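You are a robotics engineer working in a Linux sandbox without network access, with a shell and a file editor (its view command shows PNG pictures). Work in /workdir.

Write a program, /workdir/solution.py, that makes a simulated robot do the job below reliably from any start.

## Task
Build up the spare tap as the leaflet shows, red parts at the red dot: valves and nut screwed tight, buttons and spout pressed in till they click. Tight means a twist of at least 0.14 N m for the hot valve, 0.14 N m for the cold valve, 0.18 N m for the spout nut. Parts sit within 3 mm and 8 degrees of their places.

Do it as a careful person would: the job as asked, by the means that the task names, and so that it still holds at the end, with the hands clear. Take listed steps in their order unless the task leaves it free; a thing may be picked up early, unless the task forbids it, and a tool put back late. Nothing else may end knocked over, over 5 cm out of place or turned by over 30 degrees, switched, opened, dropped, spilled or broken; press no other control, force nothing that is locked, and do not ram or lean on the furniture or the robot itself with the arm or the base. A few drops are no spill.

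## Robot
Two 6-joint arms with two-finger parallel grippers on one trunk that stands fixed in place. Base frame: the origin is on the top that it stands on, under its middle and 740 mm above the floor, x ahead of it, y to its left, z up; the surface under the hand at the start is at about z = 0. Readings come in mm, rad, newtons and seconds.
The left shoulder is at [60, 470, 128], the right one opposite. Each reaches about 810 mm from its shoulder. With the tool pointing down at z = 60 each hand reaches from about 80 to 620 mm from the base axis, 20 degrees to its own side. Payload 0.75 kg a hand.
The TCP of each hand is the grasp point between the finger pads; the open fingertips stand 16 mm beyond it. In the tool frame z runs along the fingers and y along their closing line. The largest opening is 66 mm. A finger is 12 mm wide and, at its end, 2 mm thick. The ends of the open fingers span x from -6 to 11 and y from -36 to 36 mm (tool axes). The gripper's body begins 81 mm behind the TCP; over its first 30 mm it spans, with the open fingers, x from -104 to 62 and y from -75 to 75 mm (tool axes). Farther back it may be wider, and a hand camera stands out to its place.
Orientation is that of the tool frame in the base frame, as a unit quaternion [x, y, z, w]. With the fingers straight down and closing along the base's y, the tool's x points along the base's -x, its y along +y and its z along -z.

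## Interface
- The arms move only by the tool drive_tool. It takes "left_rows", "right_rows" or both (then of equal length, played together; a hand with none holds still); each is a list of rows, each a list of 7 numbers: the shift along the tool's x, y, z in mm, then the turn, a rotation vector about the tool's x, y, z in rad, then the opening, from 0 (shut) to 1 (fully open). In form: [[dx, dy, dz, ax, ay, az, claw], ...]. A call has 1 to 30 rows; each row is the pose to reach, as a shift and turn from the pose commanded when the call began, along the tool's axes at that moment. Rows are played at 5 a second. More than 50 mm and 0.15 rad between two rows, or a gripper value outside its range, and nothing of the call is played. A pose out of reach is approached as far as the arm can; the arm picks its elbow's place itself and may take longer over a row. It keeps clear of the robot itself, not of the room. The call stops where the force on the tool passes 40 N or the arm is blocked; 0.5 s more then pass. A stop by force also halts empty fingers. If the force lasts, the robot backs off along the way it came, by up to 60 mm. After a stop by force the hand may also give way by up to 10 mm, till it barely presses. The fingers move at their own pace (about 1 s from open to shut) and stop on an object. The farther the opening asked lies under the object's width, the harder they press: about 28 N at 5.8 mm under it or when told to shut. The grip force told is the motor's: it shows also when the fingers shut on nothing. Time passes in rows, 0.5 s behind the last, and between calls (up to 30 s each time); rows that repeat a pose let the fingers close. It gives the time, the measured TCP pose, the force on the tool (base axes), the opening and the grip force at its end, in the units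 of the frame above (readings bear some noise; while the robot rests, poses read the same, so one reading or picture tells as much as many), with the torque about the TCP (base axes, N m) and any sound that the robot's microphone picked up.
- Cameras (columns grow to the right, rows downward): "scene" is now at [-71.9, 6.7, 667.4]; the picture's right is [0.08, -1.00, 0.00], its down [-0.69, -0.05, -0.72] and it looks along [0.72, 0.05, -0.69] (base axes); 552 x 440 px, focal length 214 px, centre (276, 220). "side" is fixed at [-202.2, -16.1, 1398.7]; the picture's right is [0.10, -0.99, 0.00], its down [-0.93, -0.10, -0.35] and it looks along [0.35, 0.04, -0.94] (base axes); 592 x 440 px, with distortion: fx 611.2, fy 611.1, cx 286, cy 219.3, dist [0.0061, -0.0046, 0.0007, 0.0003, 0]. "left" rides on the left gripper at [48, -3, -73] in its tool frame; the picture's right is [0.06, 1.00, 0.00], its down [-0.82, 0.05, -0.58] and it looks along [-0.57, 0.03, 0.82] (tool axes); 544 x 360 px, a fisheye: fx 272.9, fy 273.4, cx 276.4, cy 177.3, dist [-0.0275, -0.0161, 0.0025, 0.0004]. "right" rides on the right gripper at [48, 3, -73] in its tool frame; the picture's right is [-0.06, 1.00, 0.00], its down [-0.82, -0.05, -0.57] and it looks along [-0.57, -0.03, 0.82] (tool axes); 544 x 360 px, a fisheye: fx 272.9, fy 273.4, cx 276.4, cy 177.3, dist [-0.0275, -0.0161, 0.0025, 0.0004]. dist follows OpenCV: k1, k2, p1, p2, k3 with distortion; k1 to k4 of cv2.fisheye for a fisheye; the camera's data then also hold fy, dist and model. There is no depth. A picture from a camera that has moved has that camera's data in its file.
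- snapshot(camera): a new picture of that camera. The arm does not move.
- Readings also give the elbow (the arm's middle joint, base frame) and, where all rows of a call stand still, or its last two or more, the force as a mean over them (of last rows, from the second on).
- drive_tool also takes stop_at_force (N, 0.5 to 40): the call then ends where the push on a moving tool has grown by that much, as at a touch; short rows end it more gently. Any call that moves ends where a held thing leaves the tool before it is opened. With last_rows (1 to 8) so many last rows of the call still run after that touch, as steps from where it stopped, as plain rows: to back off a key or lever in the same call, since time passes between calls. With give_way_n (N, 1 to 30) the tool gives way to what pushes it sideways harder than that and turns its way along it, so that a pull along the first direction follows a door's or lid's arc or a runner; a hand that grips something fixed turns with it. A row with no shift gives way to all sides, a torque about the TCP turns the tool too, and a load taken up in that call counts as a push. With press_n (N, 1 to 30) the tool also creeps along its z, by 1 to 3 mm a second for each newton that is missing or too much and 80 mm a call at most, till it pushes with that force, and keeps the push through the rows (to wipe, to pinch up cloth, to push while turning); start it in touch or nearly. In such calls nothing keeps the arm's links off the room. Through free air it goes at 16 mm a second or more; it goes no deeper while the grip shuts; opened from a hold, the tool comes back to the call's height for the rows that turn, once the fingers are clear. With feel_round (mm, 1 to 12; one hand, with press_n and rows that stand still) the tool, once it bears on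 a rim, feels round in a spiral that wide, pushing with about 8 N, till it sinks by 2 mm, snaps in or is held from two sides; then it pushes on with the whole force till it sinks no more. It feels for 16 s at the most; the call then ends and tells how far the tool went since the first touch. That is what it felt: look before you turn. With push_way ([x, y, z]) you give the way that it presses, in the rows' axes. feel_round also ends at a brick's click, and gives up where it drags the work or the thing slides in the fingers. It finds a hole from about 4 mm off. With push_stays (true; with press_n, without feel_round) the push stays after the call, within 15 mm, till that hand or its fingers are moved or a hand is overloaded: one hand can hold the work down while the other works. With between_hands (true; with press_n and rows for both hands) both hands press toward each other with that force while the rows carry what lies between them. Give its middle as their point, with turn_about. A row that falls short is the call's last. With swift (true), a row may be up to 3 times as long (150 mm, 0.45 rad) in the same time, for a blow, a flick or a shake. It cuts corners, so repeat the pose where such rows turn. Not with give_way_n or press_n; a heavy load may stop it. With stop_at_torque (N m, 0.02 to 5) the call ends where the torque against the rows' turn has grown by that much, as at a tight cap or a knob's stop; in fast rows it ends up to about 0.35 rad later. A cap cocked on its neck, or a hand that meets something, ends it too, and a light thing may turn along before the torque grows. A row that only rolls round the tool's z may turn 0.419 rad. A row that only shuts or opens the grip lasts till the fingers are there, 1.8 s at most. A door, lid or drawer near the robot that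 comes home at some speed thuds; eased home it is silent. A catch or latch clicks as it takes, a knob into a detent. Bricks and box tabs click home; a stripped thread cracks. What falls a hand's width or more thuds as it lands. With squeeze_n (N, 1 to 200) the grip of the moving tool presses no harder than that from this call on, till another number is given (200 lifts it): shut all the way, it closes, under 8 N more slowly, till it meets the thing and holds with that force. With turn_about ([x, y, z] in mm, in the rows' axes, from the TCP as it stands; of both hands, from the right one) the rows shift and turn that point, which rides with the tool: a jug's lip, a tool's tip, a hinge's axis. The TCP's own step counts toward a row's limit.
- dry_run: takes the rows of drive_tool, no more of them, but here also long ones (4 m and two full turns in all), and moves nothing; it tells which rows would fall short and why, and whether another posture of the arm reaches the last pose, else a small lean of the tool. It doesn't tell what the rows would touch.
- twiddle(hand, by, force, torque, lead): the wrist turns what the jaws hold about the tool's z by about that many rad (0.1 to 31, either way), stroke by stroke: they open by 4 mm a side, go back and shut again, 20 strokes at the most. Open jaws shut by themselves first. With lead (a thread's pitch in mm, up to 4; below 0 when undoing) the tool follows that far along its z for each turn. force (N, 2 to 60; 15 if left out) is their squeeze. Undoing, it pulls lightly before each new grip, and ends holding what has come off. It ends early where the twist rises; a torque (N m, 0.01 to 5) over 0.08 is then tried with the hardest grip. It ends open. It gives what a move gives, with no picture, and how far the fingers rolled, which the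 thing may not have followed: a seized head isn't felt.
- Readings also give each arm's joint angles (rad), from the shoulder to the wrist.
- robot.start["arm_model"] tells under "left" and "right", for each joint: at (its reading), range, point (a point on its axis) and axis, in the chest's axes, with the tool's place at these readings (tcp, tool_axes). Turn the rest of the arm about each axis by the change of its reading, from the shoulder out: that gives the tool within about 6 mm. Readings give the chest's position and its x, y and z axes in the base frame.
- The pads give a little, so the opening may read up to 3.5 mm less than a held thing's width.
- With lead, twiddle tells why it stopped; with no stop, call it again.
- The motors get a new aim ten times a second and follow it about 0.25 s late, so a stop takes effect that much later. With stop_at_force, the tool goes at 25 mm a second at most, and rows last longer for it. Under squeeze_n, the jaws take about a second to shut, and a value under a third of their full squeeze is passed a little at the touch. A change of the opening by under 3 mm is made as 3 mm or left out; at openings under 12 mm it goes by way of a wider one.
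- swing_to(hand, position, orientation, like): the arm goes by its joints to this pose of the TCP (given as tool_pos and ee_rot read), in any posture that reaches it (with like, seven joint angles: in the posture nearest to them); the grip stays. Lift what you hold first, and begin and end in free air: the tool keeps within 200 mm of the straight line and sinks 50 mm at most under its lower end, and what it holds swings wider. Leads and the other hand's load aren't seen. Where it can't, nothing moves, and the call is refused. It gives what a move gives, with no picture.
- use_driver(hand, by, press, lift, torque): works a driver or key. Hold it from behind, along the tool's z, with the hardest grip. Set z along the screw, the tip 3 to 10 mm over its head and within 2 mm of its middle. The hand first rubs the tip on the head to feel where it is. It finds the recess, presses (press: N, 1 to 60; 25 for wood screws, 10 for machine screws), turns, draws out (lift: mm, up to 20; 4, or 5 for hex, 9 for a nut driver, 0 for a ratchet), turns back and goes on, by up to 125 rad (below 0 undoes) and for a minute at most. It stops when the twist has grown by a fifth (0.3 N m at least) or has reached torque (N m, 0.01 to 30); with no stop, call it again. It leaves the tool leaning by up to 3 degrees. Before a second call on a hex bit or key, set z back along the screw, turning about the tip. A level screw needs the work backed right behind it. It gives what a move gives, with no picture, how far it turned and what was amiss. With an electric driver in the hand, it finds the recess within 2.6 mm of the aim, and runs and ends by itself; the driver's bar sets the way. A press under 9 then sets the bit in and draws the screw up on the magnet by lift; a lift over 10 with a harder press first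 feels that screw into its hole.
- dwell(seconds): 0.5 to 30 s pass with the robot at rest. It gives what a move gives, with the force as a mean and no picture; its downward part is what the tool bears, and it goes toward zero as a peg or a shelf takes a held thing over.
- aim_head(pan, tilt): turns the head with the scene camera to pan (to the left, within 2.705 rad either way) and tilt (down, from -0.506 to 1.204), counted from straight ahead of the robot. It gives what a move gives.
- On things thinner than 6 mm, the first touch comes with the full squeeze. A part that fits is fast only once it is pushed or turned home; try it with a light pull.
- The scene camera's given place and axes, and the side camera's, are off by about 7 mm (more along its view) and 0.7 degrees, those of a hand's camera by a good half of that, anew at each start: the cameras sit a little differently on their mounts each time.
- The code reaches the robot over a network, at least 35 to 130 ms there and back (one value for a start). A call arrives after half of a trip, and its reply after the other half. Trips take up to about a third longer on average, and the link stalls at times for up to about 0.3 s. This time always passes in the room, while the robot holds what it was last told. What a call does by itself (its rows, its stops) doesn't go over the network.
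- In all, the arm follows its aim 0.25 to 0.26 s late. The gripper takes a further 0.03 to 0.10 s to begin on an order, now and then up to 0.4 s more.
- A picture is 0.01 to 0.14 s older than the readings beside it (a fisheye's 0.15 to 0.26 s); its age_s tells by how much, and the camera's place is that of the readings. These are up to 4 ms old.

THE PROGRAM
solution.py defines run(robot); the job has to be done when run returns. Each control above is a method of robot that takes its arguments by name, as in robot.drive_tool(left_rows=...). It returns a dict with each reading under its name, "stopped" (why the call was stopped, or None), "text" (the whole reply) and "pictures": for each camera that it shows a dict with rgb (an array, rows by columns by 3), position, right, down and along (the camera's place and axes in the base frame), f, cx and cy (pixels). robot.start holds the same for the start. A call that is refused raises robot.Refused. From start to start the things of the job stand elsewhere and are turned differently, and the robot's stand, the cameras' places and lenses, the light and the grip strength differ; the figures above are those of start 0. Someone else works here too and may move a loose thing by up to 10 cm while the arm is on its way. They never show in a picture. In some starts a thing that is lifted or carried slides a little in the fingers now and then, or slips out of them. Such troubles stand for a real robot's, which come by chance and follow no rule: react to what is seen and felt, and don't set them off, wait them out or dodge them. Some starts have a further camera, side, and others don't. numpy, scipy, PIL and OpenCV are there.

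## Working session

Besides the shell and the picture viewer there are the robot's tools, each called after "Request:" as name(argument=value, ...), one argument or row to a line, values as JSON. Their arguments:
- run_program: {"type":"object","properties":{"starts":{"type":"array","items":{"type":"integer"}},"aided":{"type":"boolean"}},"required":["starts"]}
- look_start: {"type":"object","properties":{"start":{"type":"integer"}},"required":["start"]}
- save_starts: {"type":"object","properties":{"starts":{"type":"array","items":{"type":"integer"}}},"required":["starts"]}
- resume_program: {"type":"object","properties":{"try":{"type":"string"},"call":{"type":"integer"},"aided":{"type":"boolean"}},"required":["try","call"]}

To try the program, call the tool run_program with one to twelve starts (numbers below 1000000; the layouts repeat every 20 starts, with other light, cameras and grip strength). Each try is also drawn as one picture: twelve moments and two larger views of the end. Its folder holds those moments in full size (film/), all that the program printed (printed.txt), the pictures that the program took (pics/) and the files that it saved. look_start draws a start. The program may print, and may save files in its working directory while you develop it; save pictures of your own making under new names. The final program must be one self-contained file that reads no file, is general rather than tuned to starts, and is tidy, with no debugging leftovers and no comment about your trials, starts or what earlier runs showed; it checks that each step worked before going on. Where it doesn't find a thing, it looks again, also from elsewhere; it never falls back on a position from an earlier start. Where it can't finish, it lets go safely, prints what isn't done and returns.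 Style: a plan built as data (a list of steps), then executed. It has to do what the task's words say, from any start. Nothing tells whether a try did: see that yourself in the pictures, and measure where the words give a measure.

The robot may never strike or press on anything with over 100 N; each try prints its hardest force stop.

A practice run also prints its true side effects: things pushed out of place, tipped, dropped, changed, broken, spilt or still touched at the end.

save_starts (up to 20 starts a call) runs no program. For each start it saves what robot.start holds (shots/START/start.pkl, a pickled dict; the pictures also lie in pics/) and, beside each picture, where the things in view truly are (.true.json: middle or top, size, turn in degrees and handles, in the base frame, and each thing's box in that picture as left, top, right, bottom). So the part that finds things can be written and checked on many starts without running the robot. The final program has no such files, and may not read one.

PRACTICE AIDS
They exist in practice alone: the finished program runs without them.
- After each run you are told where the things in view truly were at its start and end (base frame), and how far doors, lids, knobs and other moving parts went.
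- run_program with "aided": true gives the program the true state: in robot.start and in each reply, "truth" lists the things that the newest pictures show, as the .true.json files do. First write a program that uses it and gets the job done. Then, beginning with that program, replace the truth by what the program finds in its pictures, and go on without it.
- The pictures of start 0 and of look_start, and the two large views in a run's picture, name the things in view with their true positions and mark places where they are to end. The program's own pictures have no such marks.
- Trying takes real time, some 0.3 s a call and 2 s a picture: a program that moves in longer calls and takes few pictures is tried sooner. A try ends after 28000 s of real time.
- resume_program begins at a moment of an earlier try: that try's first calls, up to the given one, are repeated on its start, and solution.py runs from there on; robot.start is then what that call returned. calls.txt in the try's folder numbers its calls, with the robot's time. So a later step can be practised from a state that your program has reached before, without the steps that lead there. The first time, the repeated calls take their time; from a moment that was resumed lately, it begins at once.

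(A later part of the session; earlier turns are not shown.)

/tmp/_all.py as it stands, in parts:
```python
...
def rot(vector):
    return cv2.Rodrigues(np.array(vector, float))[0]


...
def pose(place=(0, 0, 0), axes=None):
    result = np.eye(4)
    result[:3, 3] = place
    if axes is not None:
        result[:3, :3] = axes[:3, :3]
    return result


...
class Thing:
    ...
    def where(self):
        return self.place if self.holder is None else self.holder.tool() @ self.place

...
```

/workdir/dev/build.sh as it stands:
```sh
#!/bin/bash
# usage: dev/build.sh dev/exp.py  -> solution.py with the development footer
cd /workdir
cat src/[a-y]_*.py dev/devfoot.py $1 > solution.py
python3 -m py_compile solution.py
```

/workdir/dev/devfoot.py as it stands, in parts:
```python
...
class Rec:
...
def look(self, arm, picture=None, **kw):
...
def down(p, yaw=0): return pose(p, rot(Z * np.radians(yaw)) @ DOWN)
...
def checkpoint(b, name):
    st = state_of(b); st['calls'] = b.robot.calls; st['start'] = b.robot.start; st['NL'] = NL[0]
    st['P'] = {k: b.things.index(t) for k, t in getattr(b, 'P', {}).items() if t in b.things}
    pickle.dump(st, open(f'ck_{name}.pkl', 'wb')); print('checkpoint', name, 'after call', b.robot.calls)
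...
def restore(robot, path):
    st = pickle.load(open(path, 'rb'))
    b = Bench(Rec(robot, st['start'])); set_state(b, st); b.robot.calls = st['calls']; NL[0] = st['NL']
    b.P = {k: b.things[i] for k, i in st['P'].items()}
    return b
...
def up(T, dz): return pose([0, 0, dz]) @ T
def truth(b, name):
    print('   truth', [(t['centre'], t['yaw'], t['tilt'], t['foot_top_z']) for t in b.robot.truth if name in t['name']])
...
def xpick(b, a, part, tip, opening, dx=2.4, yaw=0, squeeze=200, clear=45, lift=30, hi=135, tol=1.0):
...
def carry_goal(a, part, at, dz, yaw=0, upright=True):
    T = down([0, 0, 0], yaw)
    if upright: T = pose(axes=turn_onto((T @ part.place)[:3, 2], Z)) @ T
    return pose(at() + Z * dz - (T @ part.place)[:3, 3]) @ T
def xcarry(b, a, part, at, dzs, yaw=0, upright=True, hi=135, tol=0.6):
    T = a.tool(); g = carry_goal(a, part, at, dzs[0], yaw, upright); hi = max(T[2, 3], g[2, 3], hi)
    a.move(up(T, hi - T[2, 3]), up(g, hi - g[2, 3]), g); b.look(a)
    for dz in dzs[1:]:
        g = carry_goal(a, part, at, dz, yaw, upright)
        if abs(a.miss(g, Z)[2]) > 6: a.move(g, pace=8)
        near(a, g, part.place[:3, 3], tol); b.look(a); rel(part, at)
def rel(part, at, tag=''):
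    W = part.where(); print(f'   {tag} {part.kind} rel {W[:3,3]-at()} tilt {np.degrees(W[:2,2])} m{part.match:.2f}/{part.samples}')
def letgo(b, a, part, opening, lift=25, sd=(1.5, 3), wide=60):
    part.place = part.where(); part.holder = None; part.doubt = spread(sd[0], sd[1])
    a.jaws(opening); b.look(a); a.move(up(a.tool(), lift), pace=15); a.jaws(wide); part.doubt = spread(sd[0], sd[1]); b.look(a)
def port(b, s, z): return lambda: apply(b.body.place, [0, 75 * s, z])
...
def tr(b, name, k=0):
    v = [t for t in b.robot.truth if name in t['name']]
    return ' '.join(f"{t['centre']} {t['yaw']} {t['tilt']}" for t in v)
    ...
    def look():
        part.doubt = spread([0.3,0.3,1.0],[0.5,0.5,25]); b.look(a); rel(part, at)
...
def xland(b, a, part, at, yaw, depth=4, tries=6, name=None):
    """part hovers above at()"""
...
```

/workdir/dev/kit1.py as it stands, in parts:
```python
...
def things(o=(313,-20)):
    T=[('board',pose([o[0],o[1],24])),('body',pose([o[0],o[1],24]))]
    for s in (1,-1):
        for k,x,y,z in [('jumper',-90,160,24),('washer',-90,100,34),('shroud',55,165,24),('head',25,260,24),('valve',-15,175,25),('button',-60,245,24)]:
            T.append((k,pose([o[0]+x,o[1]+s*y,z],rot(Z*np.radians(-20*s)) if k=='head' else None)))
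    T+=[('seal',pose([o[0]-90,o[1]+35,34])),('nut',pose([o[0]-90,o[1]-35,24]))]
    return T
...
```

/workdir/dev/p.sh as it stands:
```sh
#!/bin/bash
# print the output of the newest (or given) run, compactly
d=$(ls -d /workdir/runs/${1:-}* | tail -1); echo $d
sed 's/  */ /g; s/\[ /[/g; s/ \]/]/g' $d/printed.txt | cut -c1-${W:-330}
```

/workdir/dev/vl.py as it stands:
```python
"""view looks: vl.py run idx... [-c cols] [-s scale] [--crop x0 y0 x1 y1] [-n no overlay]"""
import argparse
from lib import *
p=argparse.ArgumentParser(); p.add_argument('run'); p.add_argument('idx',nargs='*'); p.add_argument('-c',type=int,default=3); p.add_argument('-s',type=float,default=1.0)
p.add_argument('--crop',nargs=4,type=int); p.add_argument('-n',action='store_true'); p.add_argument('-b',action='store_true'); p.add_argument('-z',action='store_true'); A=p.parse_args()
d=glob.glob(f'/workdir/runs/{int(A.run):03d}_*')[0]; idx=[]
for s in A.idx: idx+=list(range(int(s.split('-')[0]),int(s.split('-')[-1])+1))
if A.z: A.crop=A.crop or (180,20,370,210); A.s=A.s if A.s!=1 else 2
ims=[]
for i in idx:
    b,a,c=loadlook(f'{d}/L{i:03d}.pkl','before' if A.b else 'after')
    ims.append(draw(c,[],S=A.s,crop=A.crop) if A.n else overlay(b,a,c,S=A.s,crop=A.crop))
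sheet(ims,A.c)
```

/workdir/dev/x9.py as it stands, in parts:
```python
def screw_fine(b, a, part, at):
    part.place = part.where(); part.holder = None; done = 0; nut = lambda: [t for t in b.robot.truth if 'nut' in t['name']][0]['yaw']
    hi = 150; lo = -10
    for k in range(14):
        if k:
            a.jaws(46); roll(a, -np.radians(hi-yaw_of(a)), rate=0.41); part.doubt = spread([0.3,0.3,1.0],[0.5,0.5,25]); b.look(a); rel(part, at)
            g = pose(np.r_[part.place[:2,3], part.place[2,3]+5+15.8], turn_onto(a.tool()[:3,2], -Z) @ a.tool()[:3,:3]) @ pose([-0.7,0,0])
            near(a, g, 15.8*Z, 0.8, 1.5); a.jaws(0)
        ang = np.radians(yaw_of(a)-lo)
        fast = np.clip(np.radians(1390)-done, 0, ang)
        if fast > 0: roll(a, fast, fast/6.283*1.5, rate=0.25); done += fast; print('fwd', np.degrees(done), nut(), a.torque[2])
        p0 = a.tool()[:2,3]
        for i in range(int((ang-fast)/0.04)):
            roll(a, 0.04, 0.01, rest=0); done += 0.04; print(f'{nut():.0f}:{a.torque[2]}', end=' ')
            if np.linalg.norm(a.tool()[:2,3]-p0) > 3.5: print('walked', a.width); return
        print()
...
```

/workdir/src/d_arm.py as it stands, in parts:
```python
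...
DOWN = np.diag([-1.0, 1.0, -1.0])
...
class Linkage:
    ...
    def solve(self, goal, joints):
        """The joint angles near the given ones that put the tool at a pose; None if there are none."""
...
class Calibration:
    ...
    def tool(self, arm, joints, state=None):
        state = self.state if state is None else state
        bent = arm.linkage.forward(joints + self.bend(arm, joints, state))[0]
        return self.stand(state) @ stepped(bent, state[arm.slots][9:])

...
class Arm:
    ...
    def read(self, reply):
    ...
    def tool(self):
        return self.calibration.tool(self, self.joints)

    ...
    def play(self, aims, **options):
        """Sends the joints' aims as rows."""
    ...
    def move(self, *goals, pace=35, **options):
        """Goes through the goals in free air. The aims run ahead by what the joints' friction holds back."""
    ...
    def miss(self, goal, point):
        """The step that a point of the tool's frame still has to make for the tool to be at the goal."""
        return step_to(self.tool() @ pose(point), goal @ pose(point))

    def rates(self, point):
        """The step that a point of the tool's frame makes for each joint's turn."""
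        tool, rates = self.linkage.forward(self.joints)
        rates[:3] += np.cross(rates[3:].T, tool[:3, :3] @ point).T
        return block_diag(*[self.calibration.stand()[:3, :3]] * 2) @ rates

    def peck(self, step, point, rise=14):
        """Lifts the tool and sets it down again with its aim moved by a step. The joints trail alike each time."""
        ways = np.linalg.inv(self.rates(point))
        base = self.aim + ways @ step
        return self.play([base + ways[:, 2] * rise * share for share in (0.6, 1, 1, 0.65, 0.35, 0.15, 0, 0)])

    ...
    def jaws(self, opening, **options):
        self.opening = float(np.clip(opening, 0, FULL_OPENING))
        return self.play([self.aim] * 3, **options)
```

Request:
resume_program(
  try="runs/016_start0",
  call=203,
  aided=true,
)

```text
start 0: the program ran to its end; ended at 293 s after 59 calls; force stops 0; side effects: none; picture: runs/028_start0/film.png
truly, at the start (base frame, mm): valve jumper middle [223.0, 140.0, 42.0], turned -90.0 degrees; fibre washer middle [223.0, 80.0, 35.0], turned -90.0 degrees; valve shroud middle [368.0, 145.0, 41.0], turned -90.0 degrees; cross head middle [338.0, 240.0, 33.0], turned -110.0 degrees; valve jumper middle [223.0, -180.0, 42.0], turned -90.0 degrees; fibre washer middle [223.0, -120.0, 35.0], turned -90.0 degrees; valve shroud middle [368.0, -185.0, 41.0], turned -90.0 degrees; cross head middle [338.0, -280.0, 33.0], turned -70.0 degrees; spout seal middle [223.0, 15.0, 36.0], turned -90.0 degrees; hot valve middle [298.0, 155.0, 60.0], turned -90.0 degrees; index button middle [253.0, 225.0, 30.0], turned -90.0 degrees; cold valve middle [298.0, -195.0, 60.0], turned -90.0 degrees; index button middle [253.0, -265.0, 30.0], turned -90.0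 degrees; spout nut middle [223.0, -55.0, 33.0], turned -90.0 degrees; swan neck spout middle [425.0, -205.0, 117.0], turned 180.0 degrees; mixer body middle [350.0, -20.0, 56.0], turned -90.0 degrees
truly, at the end (base frame, mm): valve shroud middle [324.0, 55.0, 99.0], turned -91.0 degrees; cross head middle [324.0, 55.0, 125.0], turned -91.0 degrees; valve jumper middle [223.0, -180.0, 42.0], turned -90.0 degrees; fibre washer middle [223.0, -120.0, 35.0], turned -90.0 degrees; valve shroud middle [368.0, -185.0, 41.0], turned -90.0 degrees; cross head middle [338.0, -280.0, 33.0], turned -70.0 degrees; spout seal middle [223.0, 15.0, 36.0], turned -90.0 degrees; hot valve middle [324.0, 55.0, 106.0], turned -88.0 degrees; index button middle [253.0, 225.0, 30.0], turned -90.0 degrees; cold valve middle [298.0, -195.0, 60.0], turned -90.0 degrees; index button middle [253.0, -265.0, 30.0], turned -90.0 degrees; spout nut middle [223.0, -55.0, 33.0], turned -90.0 degrees; swan neck spout middle [424.0, -205.0, 117.0], turned -180.0 degrees; mixer body middle [350.0, -20.0, 56.0], turned -90.0 degrees; mixer board middle [313.0, -20.0, 30.0], turned -90.0 degrees; mixer leaflet middle [576.0, 242.0, 133.0], turned -90.0 degrees
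0] -90.0 1 [368.0, -185.0, 41.0] -90.0 0 [ 2.17  0.   33.08]
    shroud rel [-0.28  0.02  2.02] tilt [ 0.21 -0.42] m0.49/235
   peck F[ 2.5 -3.8  0.3] shroud rel [-0.08  0.02 -5.49] tilt [-0.05 -0.15] m0.49/229
    [324.0, 55.0, 122.0] -90.0 1 [368.0, -185.0, 41.0] -90.0 0
   down 12 F[ 2.3 -3.7 -0.5] shroud rel [-0.33 -0.24 14.08] tilt [-0.3   0.17] m0.48/225
    [323.0, 55.0, 113.0] -91.0 1 [368.0, -185.0, 41.0] -90.0 0
   down 4 F[ 2.6 -2.1  0.5] shroud rel [ 0.49 -1.12  8.4 ] tilt [-0.84  0.57] m0.49/209
    [324.0, 55.0, 108.0] -91.0 1 [368.0, -185.0, 41.0] -90.0 0
   down -3 F[ 1.5 -1.8  8.2] shroud rel [ 0.26 -0.37  0.21] tilt [-0.68  0.99] m0.48/207
    [324.0, 55.0, 99.0] -91.0 1 [368.0, -185.0, 41.0] -90.0 0
    shroud rel [ 0.77 -0.09 -0.06] tilt [-1.04  0.21] m0.51/163
[324.0, 55.0, 99.0] -91.0 0 [368.0, -185.0, 41.0] -90.0 0
checkpoint s after call 232
   trim 1 True miss [ 0.35  0.62 -0.37] [ 0.2  -0.05  0.07] F[ 0.4 -0.3  1.1]
at grip t271.3 [-0.78 -0.51  0.23] [-0.21  0.04 -0.08] F[ 0.4 -0.3  1.1] T[ 0.03  0.1  -0.01] w39.8 lag[-3.97 14.78 -1.28 -8.69  0.34 -3.13]
shut t273.1 [-0.56  0.07 -0.45] [-0.07 -0.04 -0.08] F[-0.9 -0.7  5.7] T[0.02 0.06 0.  ] w23.5 lag[-3.87 13.88 -2.71 -5.42  2.37 -4.74]
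   grip force 27.9
lifted t274.8 [ 27.77 262.19  47.65] [-0.02 -0.   24.82] F[-0.7  0.3 -2. ] T[-0.04 -0.08 -0.02] w23.1 lag[ -2.25  -9.55 -17.21  -4.5   10.3   -2.55]
[338.0, 241.0, 61.0] -110.0 1 [338.0, -280.0, 33.0] -70.0 0 [ 2.31 -0.01 19.91] -134.85418221715688
    head rel [ 0.62 -0.07  6.67] tilt [-0.57  0.01] m0.40/168
   peck F[ 1.1 -0.4  0.1] head rel [-0.25 -1.04 -4.18] tilt [-0.14  0.19] m0.40/168
    [323.0, 53.0, 148.0] -91.0 0 [338.0, -280.0, 33.0] -70.0 0
checkpoint h0 after call 249
   down -10 F[ 1.1 -0.9  0.5] head rel [  0.27   0.48 -11.93] tilt [-0.32 -0.12] m0.43/168
    [324.0, 55.0, 140.0] -91.0 1 [338.0, -280.0, 33.0] -70.0 0
   down -17 F[ 0.8 -1.8  0. ] head rel [  0.49   0.38 -16.37] tilt [-0.55 -0.04] m0.43/168
    [324.0, 55.0, 136.0] -91.0 0 [338.0, -280.0, 33.0] -70.0 0
   down -23 F[0.6 1.4 1.7] head rel [  0.58   0.46 -20.38] tilt [-0.97 -0.12] m0.42/168
    [324.0, 55.0, 132.0] -91.0 0 [338.0, -280.0, 33.0] -70.0 0
   down -28 F[0.7 1.3 3.4] head rel [  0.99   0.54 -27.62] tilt [-1.24 -0.28] m0.43/152
    [324.0, 55.0, 125.0] -90.0 0 [338.0, -280.0, 33.0] -70.0 0
    head rel [  0.99   0.64 -27.42] tilt [-2.21 -1.08] m0.39/163
[324.0, 55.0, 125.0] -91.0 0 [338.0, -280.0, 33.0] -70.0 0
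checkpoint h after call 262
```

```bash
cd /workdir && W=200 dev/p.sh | head -14; ls runs/028_start0 | tr '\n' ' '; cd dev && python3 vl.py 28 $(ls ../runs/028_start0 | grep ^L | sed 's/L0*//; s/.pkl//' | tail -12 | tr '\n' ' ') -c 4 --crop 150 0 400 220 -s 1.5 -n
```

```text
/workdir/runs/028_start0
 valve rel [-0.56 -0.45 -9.65] tilt [-0.12 -0.13] m0.37/65
[324.0, 55.0, 106.0] -88.0 0
 trim 0 True miss [0.36 0.3 -0.78] [0.41 -0.02 -0.58] F[0.3 -1.1 1.]
at grip t242.6 [-0.37 -0.05 0.76] [-0.42 -0.03 0.63] F[0.3 -1.1 1.] T[0.08 0.07 -0.01] w54.4 lag[3.58 18.43 -6.55 -8.09 2.55 -11.66]
shut t244.4 [-0.64 -0.09 -0.62] [-0.19 -0.14 0.39] F[1.4 -0.7 3.6] T[0.05 0.13 -0.01] w37.1 lag[1.24 16.24 -7.97 -3.62 4.66 -11.64]
 grip force 27.8
lifted t246.1 [54.7 167.19 57.56] [0.4 0.41 0.43] F[-0.5 0. -2.5] T[-0.02 -0.08 0.01] w37.1 lag[1.16 -12.75 -19.89 -2.75 6.16 -5.96]
[366.0, 147.0, 65.0] -90.0 1 [368.0, -185.0, 41.0] -90.0 0 [2.17 0. 33.08]
 shroud rel [-0.28 0.02 2.02] tilt [0.21 -0.42] m0.49/235
 peck F[2.5 -3.8 0.3] shroud rel [-0.08 0.02 -5.49] tilt [-0.05 -0.15] m0.49/229
 [324.0, 55.0, 122.0] -90.0 1 [368.0, -185.0, 41.0] -90.0 0
 down 12 F[2.3 -3.7 -0.5] shroud rel [-0.33 -0.24 14.08] tilt [-0.3 0.17] m0.48/225
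 [323.0, 55.0, 113.0] -91.0 1 [368.0, -185.0, 41.0] -90.0 0
L060.pkl L061.pkl L062.pkl L063.pkl L064.pkl L065.pkl L066.pkl L067.pkl L068.pkl L069.pkl L070.pkl L071.pkl L072.pkl L073.pkl L074.pkl L075.pkl L076.pkl L077.pkl L078.pkl L079.pkl L080.pkl L081.pkl L082.pkl L083.pkl L084.pkl L085.pkl L086.pkl L087.pkl L088.pkl calls.txt ck_h.pkl ck_h0.pkl ck_s.pkl film film.png log.pkl pics printed.txt solution.py 
```

View /workdir/v/a.png

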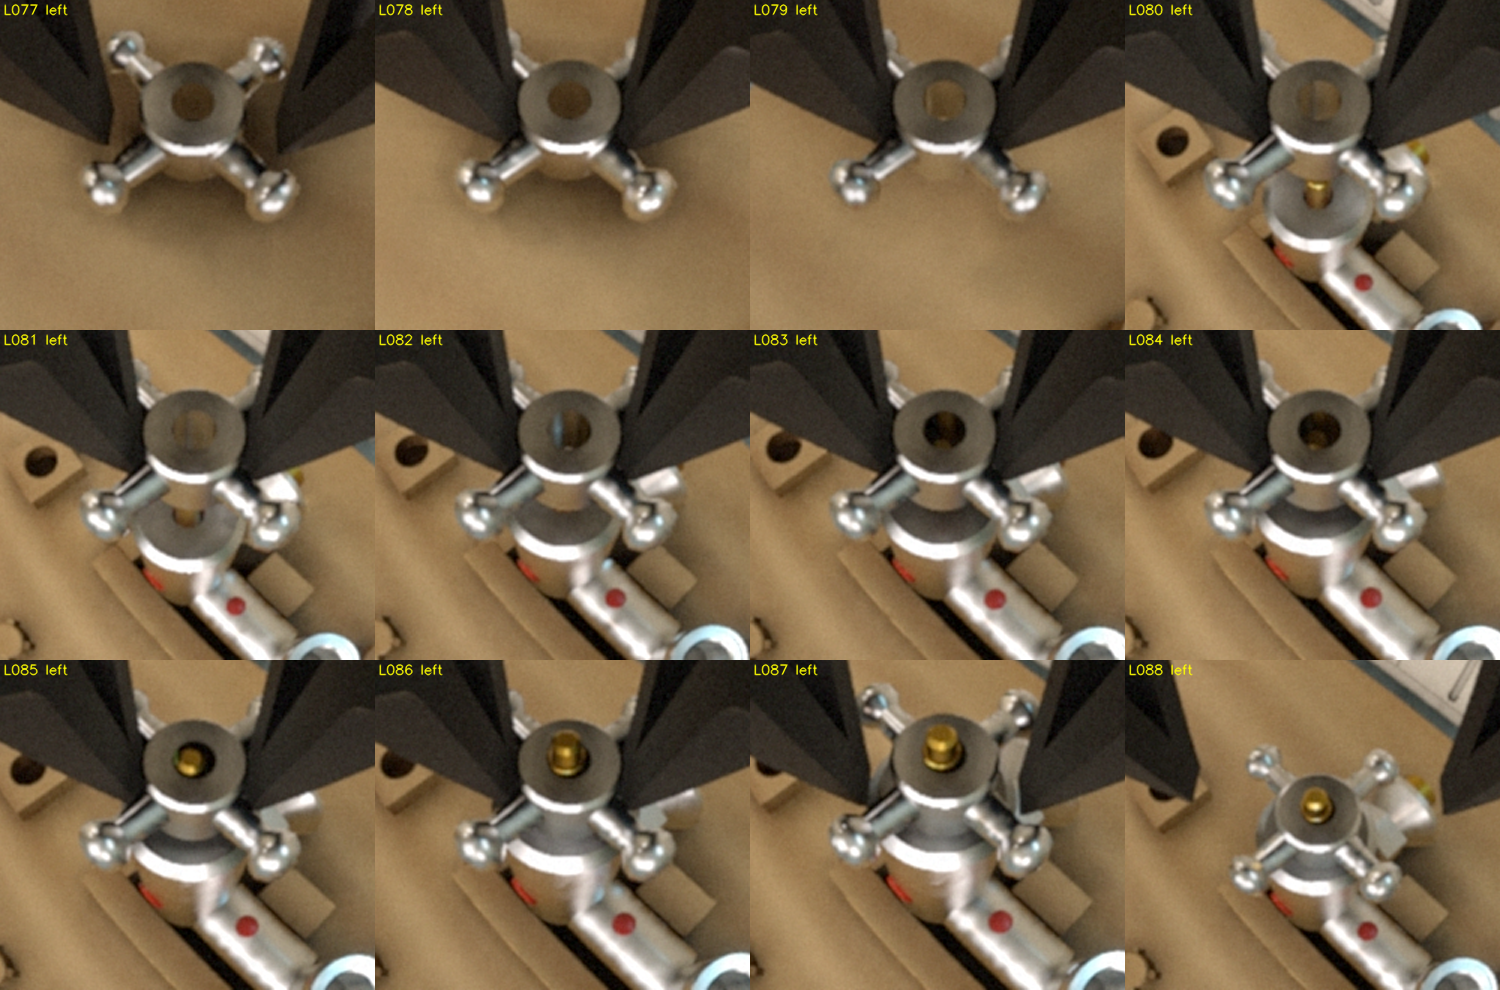

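```bash
cd /workdir && cat > dev/x12.py <<'EOF'
exec(open('/workdir/dev/x9.py').read().split('def experiment')[0])
def experiment(robot):
    b = restore(robot, '/workdir/runs/028_start0/ck_h.pkl'); a = b.arms['left']; at = port(b, 1, 58); VERB[0] = 0
    v = b.P['valve', 'left']; print(v.place[:3,3], b.P['head','left'].place[:3,3], b.P['shroud','left'].place[:3,3])
    tip = lambda: port(b, 1, 117.3)()
    part = b.P['button', 'left']
    xpick(b, a, part, 2.5, 36, hi=160, yaw=20); print(tr(b, 'button'), part.place[:3,3])
    xcarry(b, a, part, tip, [20], yaw=45, hi=160)
    a.move(carry_goal(a, part, tip, 6, 45), pace=10); b.look(a); rel(part, tip)
    xland(b, a, part, tip, 45, 5, name='button', tries=4)
    checkpoint(b, 'b0')
    for k in range(8):
        a.play([a.aim + np.linalg.solve(a.rates(Z), [0, 0, -2, 0, 0, 0])] * 3); b.look(a); rel(part, tip, f'push F{a.force}'); print(tr(b, 'button'))
        if a.force[2] > 22: break
    a.play([a.aim + np.linalg.solve(a.rates(Z), [0, 0, 2 * k, 0, 0, 0])] * 3)
    letgo(b, a, part, 30, lift=30); rel(part, tip); print(tr(b, 'button'))
    checkpoint(b, 'b')
    a.move(down([-130, 300, 220]))
    a = b.arms['right']; at = port(b, 0, 64); a.mount = pose([-1.1, 0, 0]) @ a.mount
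    part = b.P['seal']; b.look(a)
    a.move(down([-100, -100, 200], 30)); b.look(a)
    xpick(b, a, part, -0.3, 40, squeeze=5, hi=140, yaw=30); truth(b, 'seal')
    xcarry(b, a, part, at, [25], tol=0.5, hi=115, yaw=30)
    a.move(carry_goal(a, part, at, 8, 30), pace=10); b.look(a); rel(part, at)
    for k in range(6):
        P = part.place[:3, 3]; m = a.miss(carry_goal(a, part, at, -1.5, 30), P)
        if k: m[2] = 0; m[:2] *= 0.6; m[3:] *= 0.3
        a.peck(m, P); b.look(a); rel(part, at, f'peck F{a.force}')
        if np.linalg.norm((part.where()[:3, 3] - at())[:2]) < 0.6: break
    letgo(b, a, part, 32); rel(part, at); truth(b, 'seal')
    checkpoint(b, 'seal')
EOF
dev/build.sh dev/x12.py
```

```text
(no output)
```

Request:
resume_program(
  try="runs/028_start0",
  call=262,
  aided=true,
)

```text
start 0: the program ran to its end; ended at 370 s after 76 calls; force stops 0; side effects: none; picture: runs/029_start0/film.png
truly, at the start (base frame, mm): valve jumper middle [223.0, 140.0, 42.0], turned -90.0 degrees; fibre washer middle [223.0, 80.0, 35.0], turned -90.0 degrees; valve shroud middle [368.0, 145.0, 41.0], turned -90.0 degrees; cross head middle [338.0, 240.0, 33.0], turned -110.0 degrees; valve jumper middle [223.0, -180.0, 42.0], turned -90.0 degrees; fibre washer middle [223.0, -120.0, 35.0], turned -90.0 degrees; valve shroud middle [368.0, -185.0, 41.0], turned -90.0 degrees; cross head middle [338.0, -280.0, 33.0], turned -70.0 degrees; spout seal middle [223.0, 15.0, 36.0], turned -90.0 degrees; hot valve middle [298.0, 155.0, 60.0], turned -90.0 degrees; index button middle [253.0, 225.0, 30.0], turned -90.0 degrees; cold valve middle [298.0, -195.0, 60.0], turned -90.0 degrees; index button middle [253.0, -265.0, 30.0],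 turned -90.0 degrees; spout nut middle [223.0, -55.0, 33.0], turned -90.0 degrees; swan neck spout middle [425.0, -205.0, 117.0], turned 180.0 degrees; mixer body middle [350.0, -20.0, 56.0], turned -90.0 degrees
truly, at the end (base frame, mm): valve shroud middle [323.0, 55.0, 99.0], turned -91.0 degrees; cross head middle [324.0, 54.0, 125.0], turned -90.0 degrees; valve jumper middle [223.0, -180.0, 42.0], turned -90.0 degrees; fibre washer middle [223.0, -120.0, 35.0], turned -90.0 degrees; valve shroud middle [368.0, -185.0, 41.0], turned -90.0 degrees; cross head middle [338.0, -280.0, 33.0], turned -70.0 degrees; spout seal middle [324.0, -20.0, 89.0], turned -89.0 degrees; hot valve middle [323.0, 55.0, 106.0], turned -88.0 degrees; index button middle [323.0, 55.0, 141.0], turned -62.0 degrees; cold valve middle [298.0, -195.0, 60.0], turned -90.0 degrees; index button middle [253.0, -265.0, 30.0], turned -90.0 degrees; spout nut middle [223.0, -55.0, 33.0], turned -90.0 degrees; swan neck spout middle [424.0, -205.0, 117.0], turned -179.0 degrees; mixer body middle [350.0, -20.0, 56.0], turned -90.0 degrees; mixer board middle [313.0, -20.0, 30.0], turned -90.0 degrees; mixer leaflet middle [576.0, 242.0, 133.0], turned -90.0 degrees
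l [ 1.09 -0.92  6.45] tilt [0.33 0.57] m0.49/52
   peck F[ 0.8 -0.3  1.4] button rel [-0.87 -0.37 -4.45] tilt [0.27 0.04] m0.48/52
    [324.0, 55.0, 143.0] -65.0 2 [253.0, -265.0, 30.0] -90.0 0
checkpoint b0 after call 279
   push F[ 1.5 -0.8 11.7] button rel [-0.58 -0.68 -4.83] tilt [0.37 0.37] m0.48/51
[324.0, 55.0, 142.0] -65.0 2 [253.0, -265.0, 30.0] -90.0 0
   push F[ 0.6 -0.8 12.9] button rel [-0.66 -0.73 -4.81] tilt [0.4  0.73] m0.49/52
[324.0, 55.0, 142.0] -65.0 2 [253.0, -265.0, 30.0] -90.0 0
   push F[ 1.2 -0.8 12.8] button rel [-0.51 -0.75 -4.92] tilt [0.48 1.  ] m0.47/52
[324.0, 55.0, 142.0] -65.0 2 [253.0, -265.0, 30.0] -90.0 0
   push F[-0.1  1.9 14.7] button rel [-0.39 -0.79 -4.95] tilt [0.55 1.23] m0.48/52
[324.0, 55.0, 142.0] -65.0 2 [253.0, -265.0, 30.0] -90.0 0
   push F[-0.3  2.1 16.8] button rel [-0.44 -0.92 -5.16] tilt [0.45 1.49] m0.48/52
[324.0, 55.0, 142.0] -65.0 2 [253.0, -265.0, 30.0] -90.0 0
   push F[-1.   3.1 17.7] button rel [-0.3  -0.97 -5.26] tilt [0.24 1.88] m0.49/51
[324.0, 55.0, 142.0] -65.0 2 [253.0, -265.0, 30.0] -90.0 0
   push F[-1.5  2.9 18.9] button rel [-0.15 -1.09 -5.36] tilt [0.23 2.07] m0.47/54
[324.0, 55.0, 142.0] -65.0 2 [253.0, -265.0, 30.0] -90.0 0
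   [294 drive_tool] heard: snap ['heard']
   push F[-1.3  3.8 18.5] button rel [-0.82 -0.59 -6.22] tilt [0.47 2.16] m0.46/54
[324.0, 55.0, 141.0] -65.0 2 [253.0, -265.0, 30.0] -90.0 0
    button rel [-1.35 -0.55 -6.33] tilt [3.56 3.84] m0.43/64
[324.0, 55.0, 141.0] -65.0 0 [253.0, -265.0, 30.0] -90.0 0
checkpoint b after call 301
   trim 10 False miss [-0.23 -1.83 -1.61] [-1.04  0.29 -1.04] F[ 4.6 11.3 15.3]
at grip t351.7 [0.08 1.61 1.68] [ 0.98 -0.24  1.01] F[ 4.6 11.3 15.3] T[-0.31 -1.07  0.69] w40.1 lag[-3.28 12.32 43.53 23.94 10.77 62.91]
shut t354.2 [0.51 0.5  1.8 ] [ 0.73 -0.2   0.89] F[ 3.9  9.1 13.8] T[-0.25 -0.86  0.58] w24.1 lag[-2.1  12.59 43.53 24.77  6.09 61.77]
   grip force 5.9
lifted t355.9 [-87.09  36.31  48.2 ] [-0.35  0.2  30.43] F[-0.1  0.5 -2.8] T[ 0.08 -0.04 -0.03] w24.1 lag[ -2.1  -35.25   5.34   4.27  -1.83  -6.55]
   truth [([223.0, 14.0, 57.0], -91.0, 5, [54.0, 60.0])]
    seal rel [0.67 1.63 9.13] tilt [-0.74 -0.04] m0.43/87
   peck F[ 0.3  0.6 10.5] seal rel [ 0.1  -0.74  0.84] tilt [-0.79  0.06] m0.41/86
   peck F[-0.2  0.6  7.2] seal rel [ 0.35 -0.3   1.04] tilt [-0.88 -0.51] m0.47/87
    seal rel [ 0.   -0.14  2.39] tilt [-0.76 -0.01] m0.43/83
   truth [([324.0, -20.0, 89.0], -89.0, 2, [86.0, 91.0])]
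checkpoint seal after call 338
```

```bash
cd /workdir && cat > dev/x13.py <<'EOF'
exec(open('/workdir/dev/x9.py').read().split('def experiment')[0])
def experiment(robot):
    b = restore(robot, '/workdir/runs/029_start0/ck_seal.pkl'); VERB[0] = 0
    a = b.arms['right']; at = port(b, 0, 64); part = b.P['nut']
    b.things.remove(b.P['seal'])
    xpick(b, a, part, 5, 52, dx=2.4, hi=115, yaw=-20); truth(b, 'nut')
    xcarry(b, a, part, at, [25], tol=0.6, hi=120, yaw=30)
    a.move(carry_goal(a, part, at, 7, 30), pace=10); b.look(a); rel(part, at)
    xland(b, a, part, at, 30, 7, name='nut'); truth(b, 'seal')
    checkpoint(b, 'n2')
    screw_fine(b, a, part, at); truth(b, 'nut'); truth(b, 'seal')
    a.jaws(46); a.move(up(a.tool(), 40)); b.look(a); rel(part, at)
    checkpoint(b, 'n4')
EOF
sed -i 's/pose(\[-0.7,0,0\])/pose([-2.0,0,0])/' dev/x9.py; dev/build.sh dev/x13.py; cd dev; python3 vl.py 29 $(ls ../runs/029_start0 | grep ^L | sed 's/L0*//; s/.pkl//' | sed -n '8p;16p;18p;24p;27p;29p;30p;31p' | tr '\n' ' ') -c 4 --crop 170 0 380 200 -s 1.8 -n
```

```text
(no output)
```

View /workdir/v/a.png

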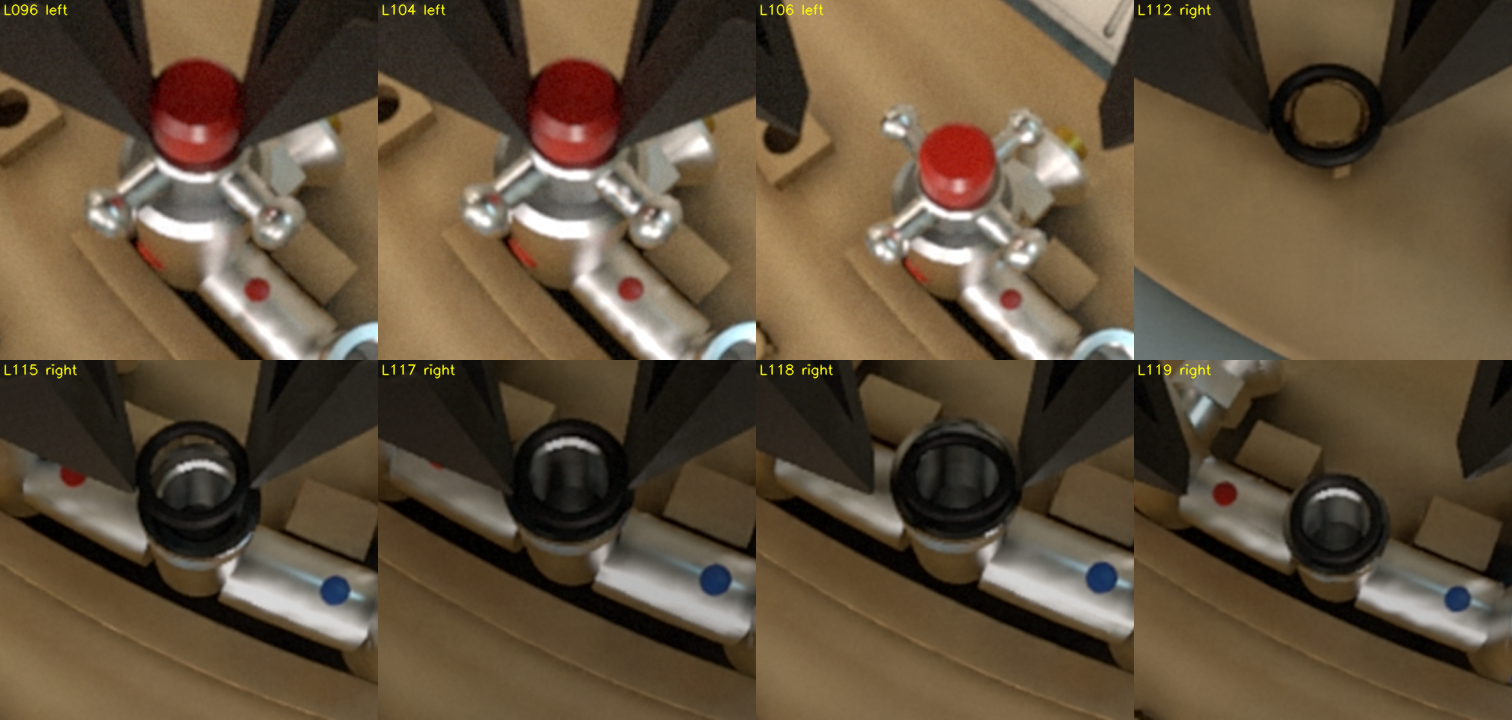

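Request:
resume_program(
  try="runs/029_start0",
  call=338,
  aided=true,
)

```text
start 0: the program ran to its end; ended at 546 s after 152 calls; force stops 0; side effects: none; picture: runs/030_start0/film.png
truly, at the start (base frame, mm): valve jumper middle [223.0, 140.0, 42.0], turned -90.0 degrees; fibre washer middle [223.0, 80.0, 35.0], turned -90.0 degrees; valve shroud middle [368.0, 145.0, 41.0], turned -90.0 degrees; cross head middle [338.0, 240.0, 33.0], turned -110.0 degrees; valve jumper middle [223.0, -180.0, 42.0], turned -90.0 degrees; fibre washer middle [223.0, -120.0, 35.0], turned -90.0 degrees; valve shroud middle [368.0, -185.0, 41.0], turned -90.0 degrees; cross head middle [338.0, -280.0, 33.0], turned -70.0 degrees; spout seal middle [223.0, 15.0, 36.0], turned -90.0 degrees; hot valve middle [298.0, 155.0, 60.0], turned -90.0 degrees; index button middle [253.0, 225.0, 30.0], turned -90.0 degrees; cold valve middle [298.0, -195.0, 60.0], turned -90.0 degrees; index button middle [253.0, -265.0, 30.0], turned -90.0 degrees; spout nut middle [223.0, -55.0, 33.0], turned -90.0 degrees; swan neck spout middle [425.0, -205.0, 117.0], turned 180.0 degrees; mixer body middle [350.0, -20.0, 56.0], turned -90.0 degrees
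truly, at the end (base frame, mm): valve shroud middle [324.0, 55.0, 99.0], turned -92.0 degrees; cross head middle [323.0, 55.0, 125.0], turned -123.0 degrees; valve jumper middle [223.0, -180.0, 42.0], turned -90.0 degrees; fibre washer middle [223.0, -120.0, 35.0], turned -90.0 degrees; valve shroud middle [368.0, -185.0, 41.0], turned -90.0 degrees; cross head middle [338.0, -280.0, 33.0], turned -70.0 degrees; spout seal middle [323.0, -21.0, 88.0], turned -87.0 degrees; hot valve middle [324.0, 54.0, 106.0], turned -88.0 degrees; index button middle [324.0, 54.0, 141.0], turned -63.0 degrees; cold valve middle [298.0, -195.0, 60.0], turned -90.0 degrees; index button middle [253.0, -265.0, 30.0], turned -90.0 degrees; spout nut middle [323.0, -21.0, 85.0], turned -40.0 degrees; swan neck spout middle [422.0, -206.0, 116.0], turned -178.0 degrees; mixer body middle [350.0, -21.0, 56.0], turned -90.0 degrees; mixer board middle [313.0, -20.0, 30.0], turned -90.0 degrees; mixer leaflet middle [576.0, 242.0, 133.0], turned -90.0 degrees
0.16] m0.52/280
    [323.0, -20.0, 90.0] -40.0 0
   truth [([324.0, -19.0, 89.0], -89.0, 2, [86.0, 91.0])]
checkpoint n2 after call 358
fwd 40.16033900641391 -80.0 0.07

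    nut rel [ 0.03 -0.48 -5.53] tilt [-0.18  0.04] m0.53/288
   trim 10 False miss [-0.89  0.27 -1.  ] [ 0.29 -0.2  -0.34] F[-0.3 -0.2 -1.7]
fwd 200.1991756312045 119.0 0.05

    nut rel [ 0.17 -0.69 -5.76] tilt [-0.31  0.05] m0.53/281
   trim 3 True miss [ 0.14  0.05 -0.09] [ 0.36 -0.19 -0.36] F[ 0.5  0.4 -0.7]
fwd 359.99075193085633 -41.0 0.02

    nut rel [ 0.19 -0.6  -6.16] tilt [-0.46  0.22] m0.53/287
   trim 3 True miss [-0.24  0.56 -1.2 ] [ 0.31 -0.28 -0.1 ] F[ 1.7  1.7 -0.5]
fwd 519.6683391068195 159.0 0.01

    nut rel [ 0.26 -0.65 -7.01] tilt [-0.53  0.22] m0.53/285
   trim 1 True miss [-0.32 -0.44  0.18] [ 0.24 -0.19  0.12] F[0.5 3.  0.4]
fwd 679.4465161118911 0.0 0.06

    nut rel [ 0.33 -0.71 -7.94] tilt [-0.57  0.21] m0.52/283
   trim 1 True miss [-0.23  0.39  0.96] [ 0.43 -0.34 -0.22] F[-1.4 -1.3 -1. ]
fwd 839.5021337378936 -159.0 0.05

    nut rel [ 0.37 -0.64 -8.56] tilt [-0.6  0.2] m0.52/288
   trim 1 True miss [-0.5  -0.41  0.72] [ 0.14 -0.06 -0.11] F[1.7 2.1 0.7]
fwd 999.3342973954395 42.0 0.01

    nut rel [ 0.34 -0.81 -9.06] tilt [-0.72  0.28] m0.52/281
   trim 2 True miss [-0.37  0.64  0.44] [ 0.42 -0.14 -0.12] F[0.  0.1 0.2]
fwd 1159.5518914867519 -118.0 0.04

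    nut rel [ 0.49 -0.75 -9.71] tilt [-0.73  0.29] m0.53/287
   trim 6 True miss [-0.5   0.04 -0.53] [ 0.24 -0.18  0.03] F[ 0.6  0.4 -0.1]
fwd 1319.1678249469267 83.0 0.01

    nut rel [  0.49  -0.85 -10.31] tilt [-0.71  0.38] m0.51/284
   trim 0 True miss [-0.3  -0.22 -0.38] [ 0.32 -0.19 -0.  ] F[-0.9 -1.7 -0.4]
fwd 1390.0 13.0 0.06
11:0.03 9:0.04 6:0.04 4:0.05 1:0.04 -1:0.03 -3:0.02 -5:0.03 -8:0.0 -10:-0.01 -12:0.03 -15:-0.01 -17:0.01 -19:0.01 -22:0.02 -24:0.09 -26:0.06 -28:0.05 -31:0.02 -33:0.03 -35:-0.01 -38:0.02 -39:0.18 -40:0.27 -40:0.22 -40:0.34 -40:0.28 -40:0.34 -40:0.36 -40:0.35 -40:0.36 -40:0.37 -40:0.4 -40:0.32 -40:0.33 -40:0.31 -40:0.34 -40:0.44 
    nut rel [  0.51  -0.83 -10.91] tilt [-0.71  0.37] m0.52/282
   trim 3 True miss [ 0.48  0.01 -0.67] [ 0.34 -0.35 -0.1 ] F[ 0.3  0.8 -0.6]
-40:0.31 -40:0.46 -40:0.5 -40:0.41 -40:0.36 -40:0.35 -40:0.29 -40:0.25 -40:0.25 -40:0.33 -40:0.4 walked 34.7
   truth [([323.0, -21.0, 85.0], -40.0, 0, [75.0, 94.0])]
   truth [([323.0, -21.0, 88.0], -87.0, 0, [86.0, 90.0])]
    nut rel [  0.53  -0.85 -10.85] tilt [-0.72  0.39] m0.48/226
checkpoint n4 after call 490
```

```bash
cd /workdir && cat >> dev/devfoot.py <<'EOF'
def lean(p, yaw, tilt): return pose(p, rot(Z * np.radians(yaw)) @ rot(-Y * np.radians(tilt)) @ DOWN)
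EOF
cat > dev/x14.py <<'EOF'
def experiment(robot):
    b = restore(robot, '/workdir/runs/030_start0/ck_n4.pkl'); VERB[0] = 1
    a = b.arms['right']; a.opening = 60; s = b.P['spout']; b.things.remove(s)
    a.move(up(a.tool(), 30), down([-100, -100, 170], 30))
    for g in (lean([-60, -170, 150], 0, 0), lean([-30, -200, 120], 0, 15), lean([10, -200, 120], 0, 35), lean([30, -290, 120], 40, 25), lean([-20, -100, 150], -30, 25), lean([-20, -200, 150], 0, 35), lean([60, -238, 130], 0, 40)):
        a.move(g); b.look(a)
    print(tr(b, 'spout'))
    b.things.append(s); checkpoint(b, 'sp0')
EOF
dev/build.sh dev/x14.py
```

```text
(no output)
```

Request:
resume_program(
  try="runs/030_start0",
  call=490,
  aided=true,
)

```text
start 0: the program ran to its end; ended at 564 s after 15 calls; force stops 0; side effects: none; picture: runs/031_start0/film.png
truly, at the start (base frame, mm): valve jumper middle [223.0, 140.0, 42.0], turned -90.0 degrees; fibre washer middle [223.0, 80.0, 35.0], turned -90.0 degrees; valve shroud middle [368.0, 145.0, 41.0], turned -90.0 degrees; cross head middle [338.0, 240.0, 33.0], turned -110.0 degrees; valve jumper middle [223.0, -180.0, 42.0], turned -90.0 degrees; fibre washer middle [223.0, -120.0, 35.0], turned -90.0 degrees; valve shroud middle [368.0, -185.0, 41.0], turned -90.0 degrees; cross head middle [338.0, -280.0, 33.0], turned -70.0 degrees; spout seal middle [223.0, 15.0, 36.0], turned -90.0 degrees; hot valve middle [298.0, 155.0, 60.0], turned -90.0 degrees; index button middle [253.0, 225.0, 30.0], turned -90.0 degrees; cold valve middle [298.0, -195.0, 60.0], turned -90.0 degrees; index button middle [253.0, -265.0, 30.0], turned -90.0 degrees; spout nut middle [223.0, -55.0, 33.0], turned -90.0 degrees; swan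 neck spout middle [425.0, -205.0, 117.0], turned 180.0 degrees; mixer body middle [350.0, -20.0, 56.0], turned -90.0 degrees
truly, at the end (base frame, mm): valve shroud middle [324.0, 55.0, 99.0], turned -92.0 degrees; cross head middle [323.0, 55.0, 125.0], turned -123.0 degrees; valve jumper middle [223.0, -180.0, 42.0], turned -90.0 degrees; fibre washer middle [223.0, -120.0, 35.0], turned -90.0 degrees; valve shroud middle [368.0, -185.0, 41.0], turned -90.0 degrees; cross head middle [338.0, -280.0, 33.0], turned -70.0 degrees; spout seal middle [323.0, -21.0, 88.0], turned -87.0 degrees; index button middle [324.0, 54.0, 141.0], turned -63.0 degrees; cold valve middle [298.0, -195.0, 60.0], turned -90.0 degrees; index button middle [253.0, -265.0, 30.0], turned -90.0 degrees; spout nut middle [323.0, -21.0, 85.0], turned -40.0 degrees; swan neck spout middle [422.0, -206.0, 116.0], turned -178.0 degrees; mixer body middle [350.0, -21.0, 56.0], turned -90.0 degrees; mixer board middle [313.0, -20.0, 30.0], turned -90.0 degrees; mixer leaflet middle [576.0, 242.0, 133.0], turned -90.0 degrees
  look 139 right call 493 match 0.49 corr [-1.2  -0.1   0.03] [-0.06 -0.    0.14] tcp [ -63.15 -170.6   149.74] cpu 0.2
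  look 140 right call 495 match 0.48 corr [-1.12  1.08 -0.44] [0.06 0.05 0.12] tcp [ -31.29 -200.92  118.  ] cpu 0.2
  look 141 right call 497 match 0.51 corr [ 0.24 -0.86 -0.47] [ 0.06  0.03 -0.1 ] tcp [  11.45 -200.51  119.41] cpu 0.2
  look 142 right call 499 match 0.47 corr [-1.19  0.86 -1.17] [-0.06  0.04  0.09] tcp [  27.4  -288.49  117.93] cpu 0.2
  look 143 right call 501 match 0.51 corr [0.32 0.04 0.02] [-0.09 -0.01  0.05] tcp [ -19.31 -101.46  148.17] cpu 0.2
  look 144 right call 503 match 0.50 corr [ 0.54  0.   -0.05] [ 0.08 -0.02 -0.12] tcp [ -20.05 -199.61  150.54] cpu 0.2
  look 145 right call 505 match 0.59 corr [-0.58  0.25 -0.26] [0.03 0.01 0.01] tcp [  58.94 -239.12  128.04] cpu 0.1
[323.0, -21.0, 88.0] -87.0 0 [323.0, -21.0, 85.0] -40.0 0 [422.0, -206.0, 116.0] -178.0 3
checkpoint sp0 after call 505
```

```bash
cd /workdir/dev; python3 vl.py 31 $(ls ../runs/031_start0 | grep ^L | sed 's/L0*//; s/.pkl//' | tr '\n' ' ') -c 3 
```

```text
(no output)
```

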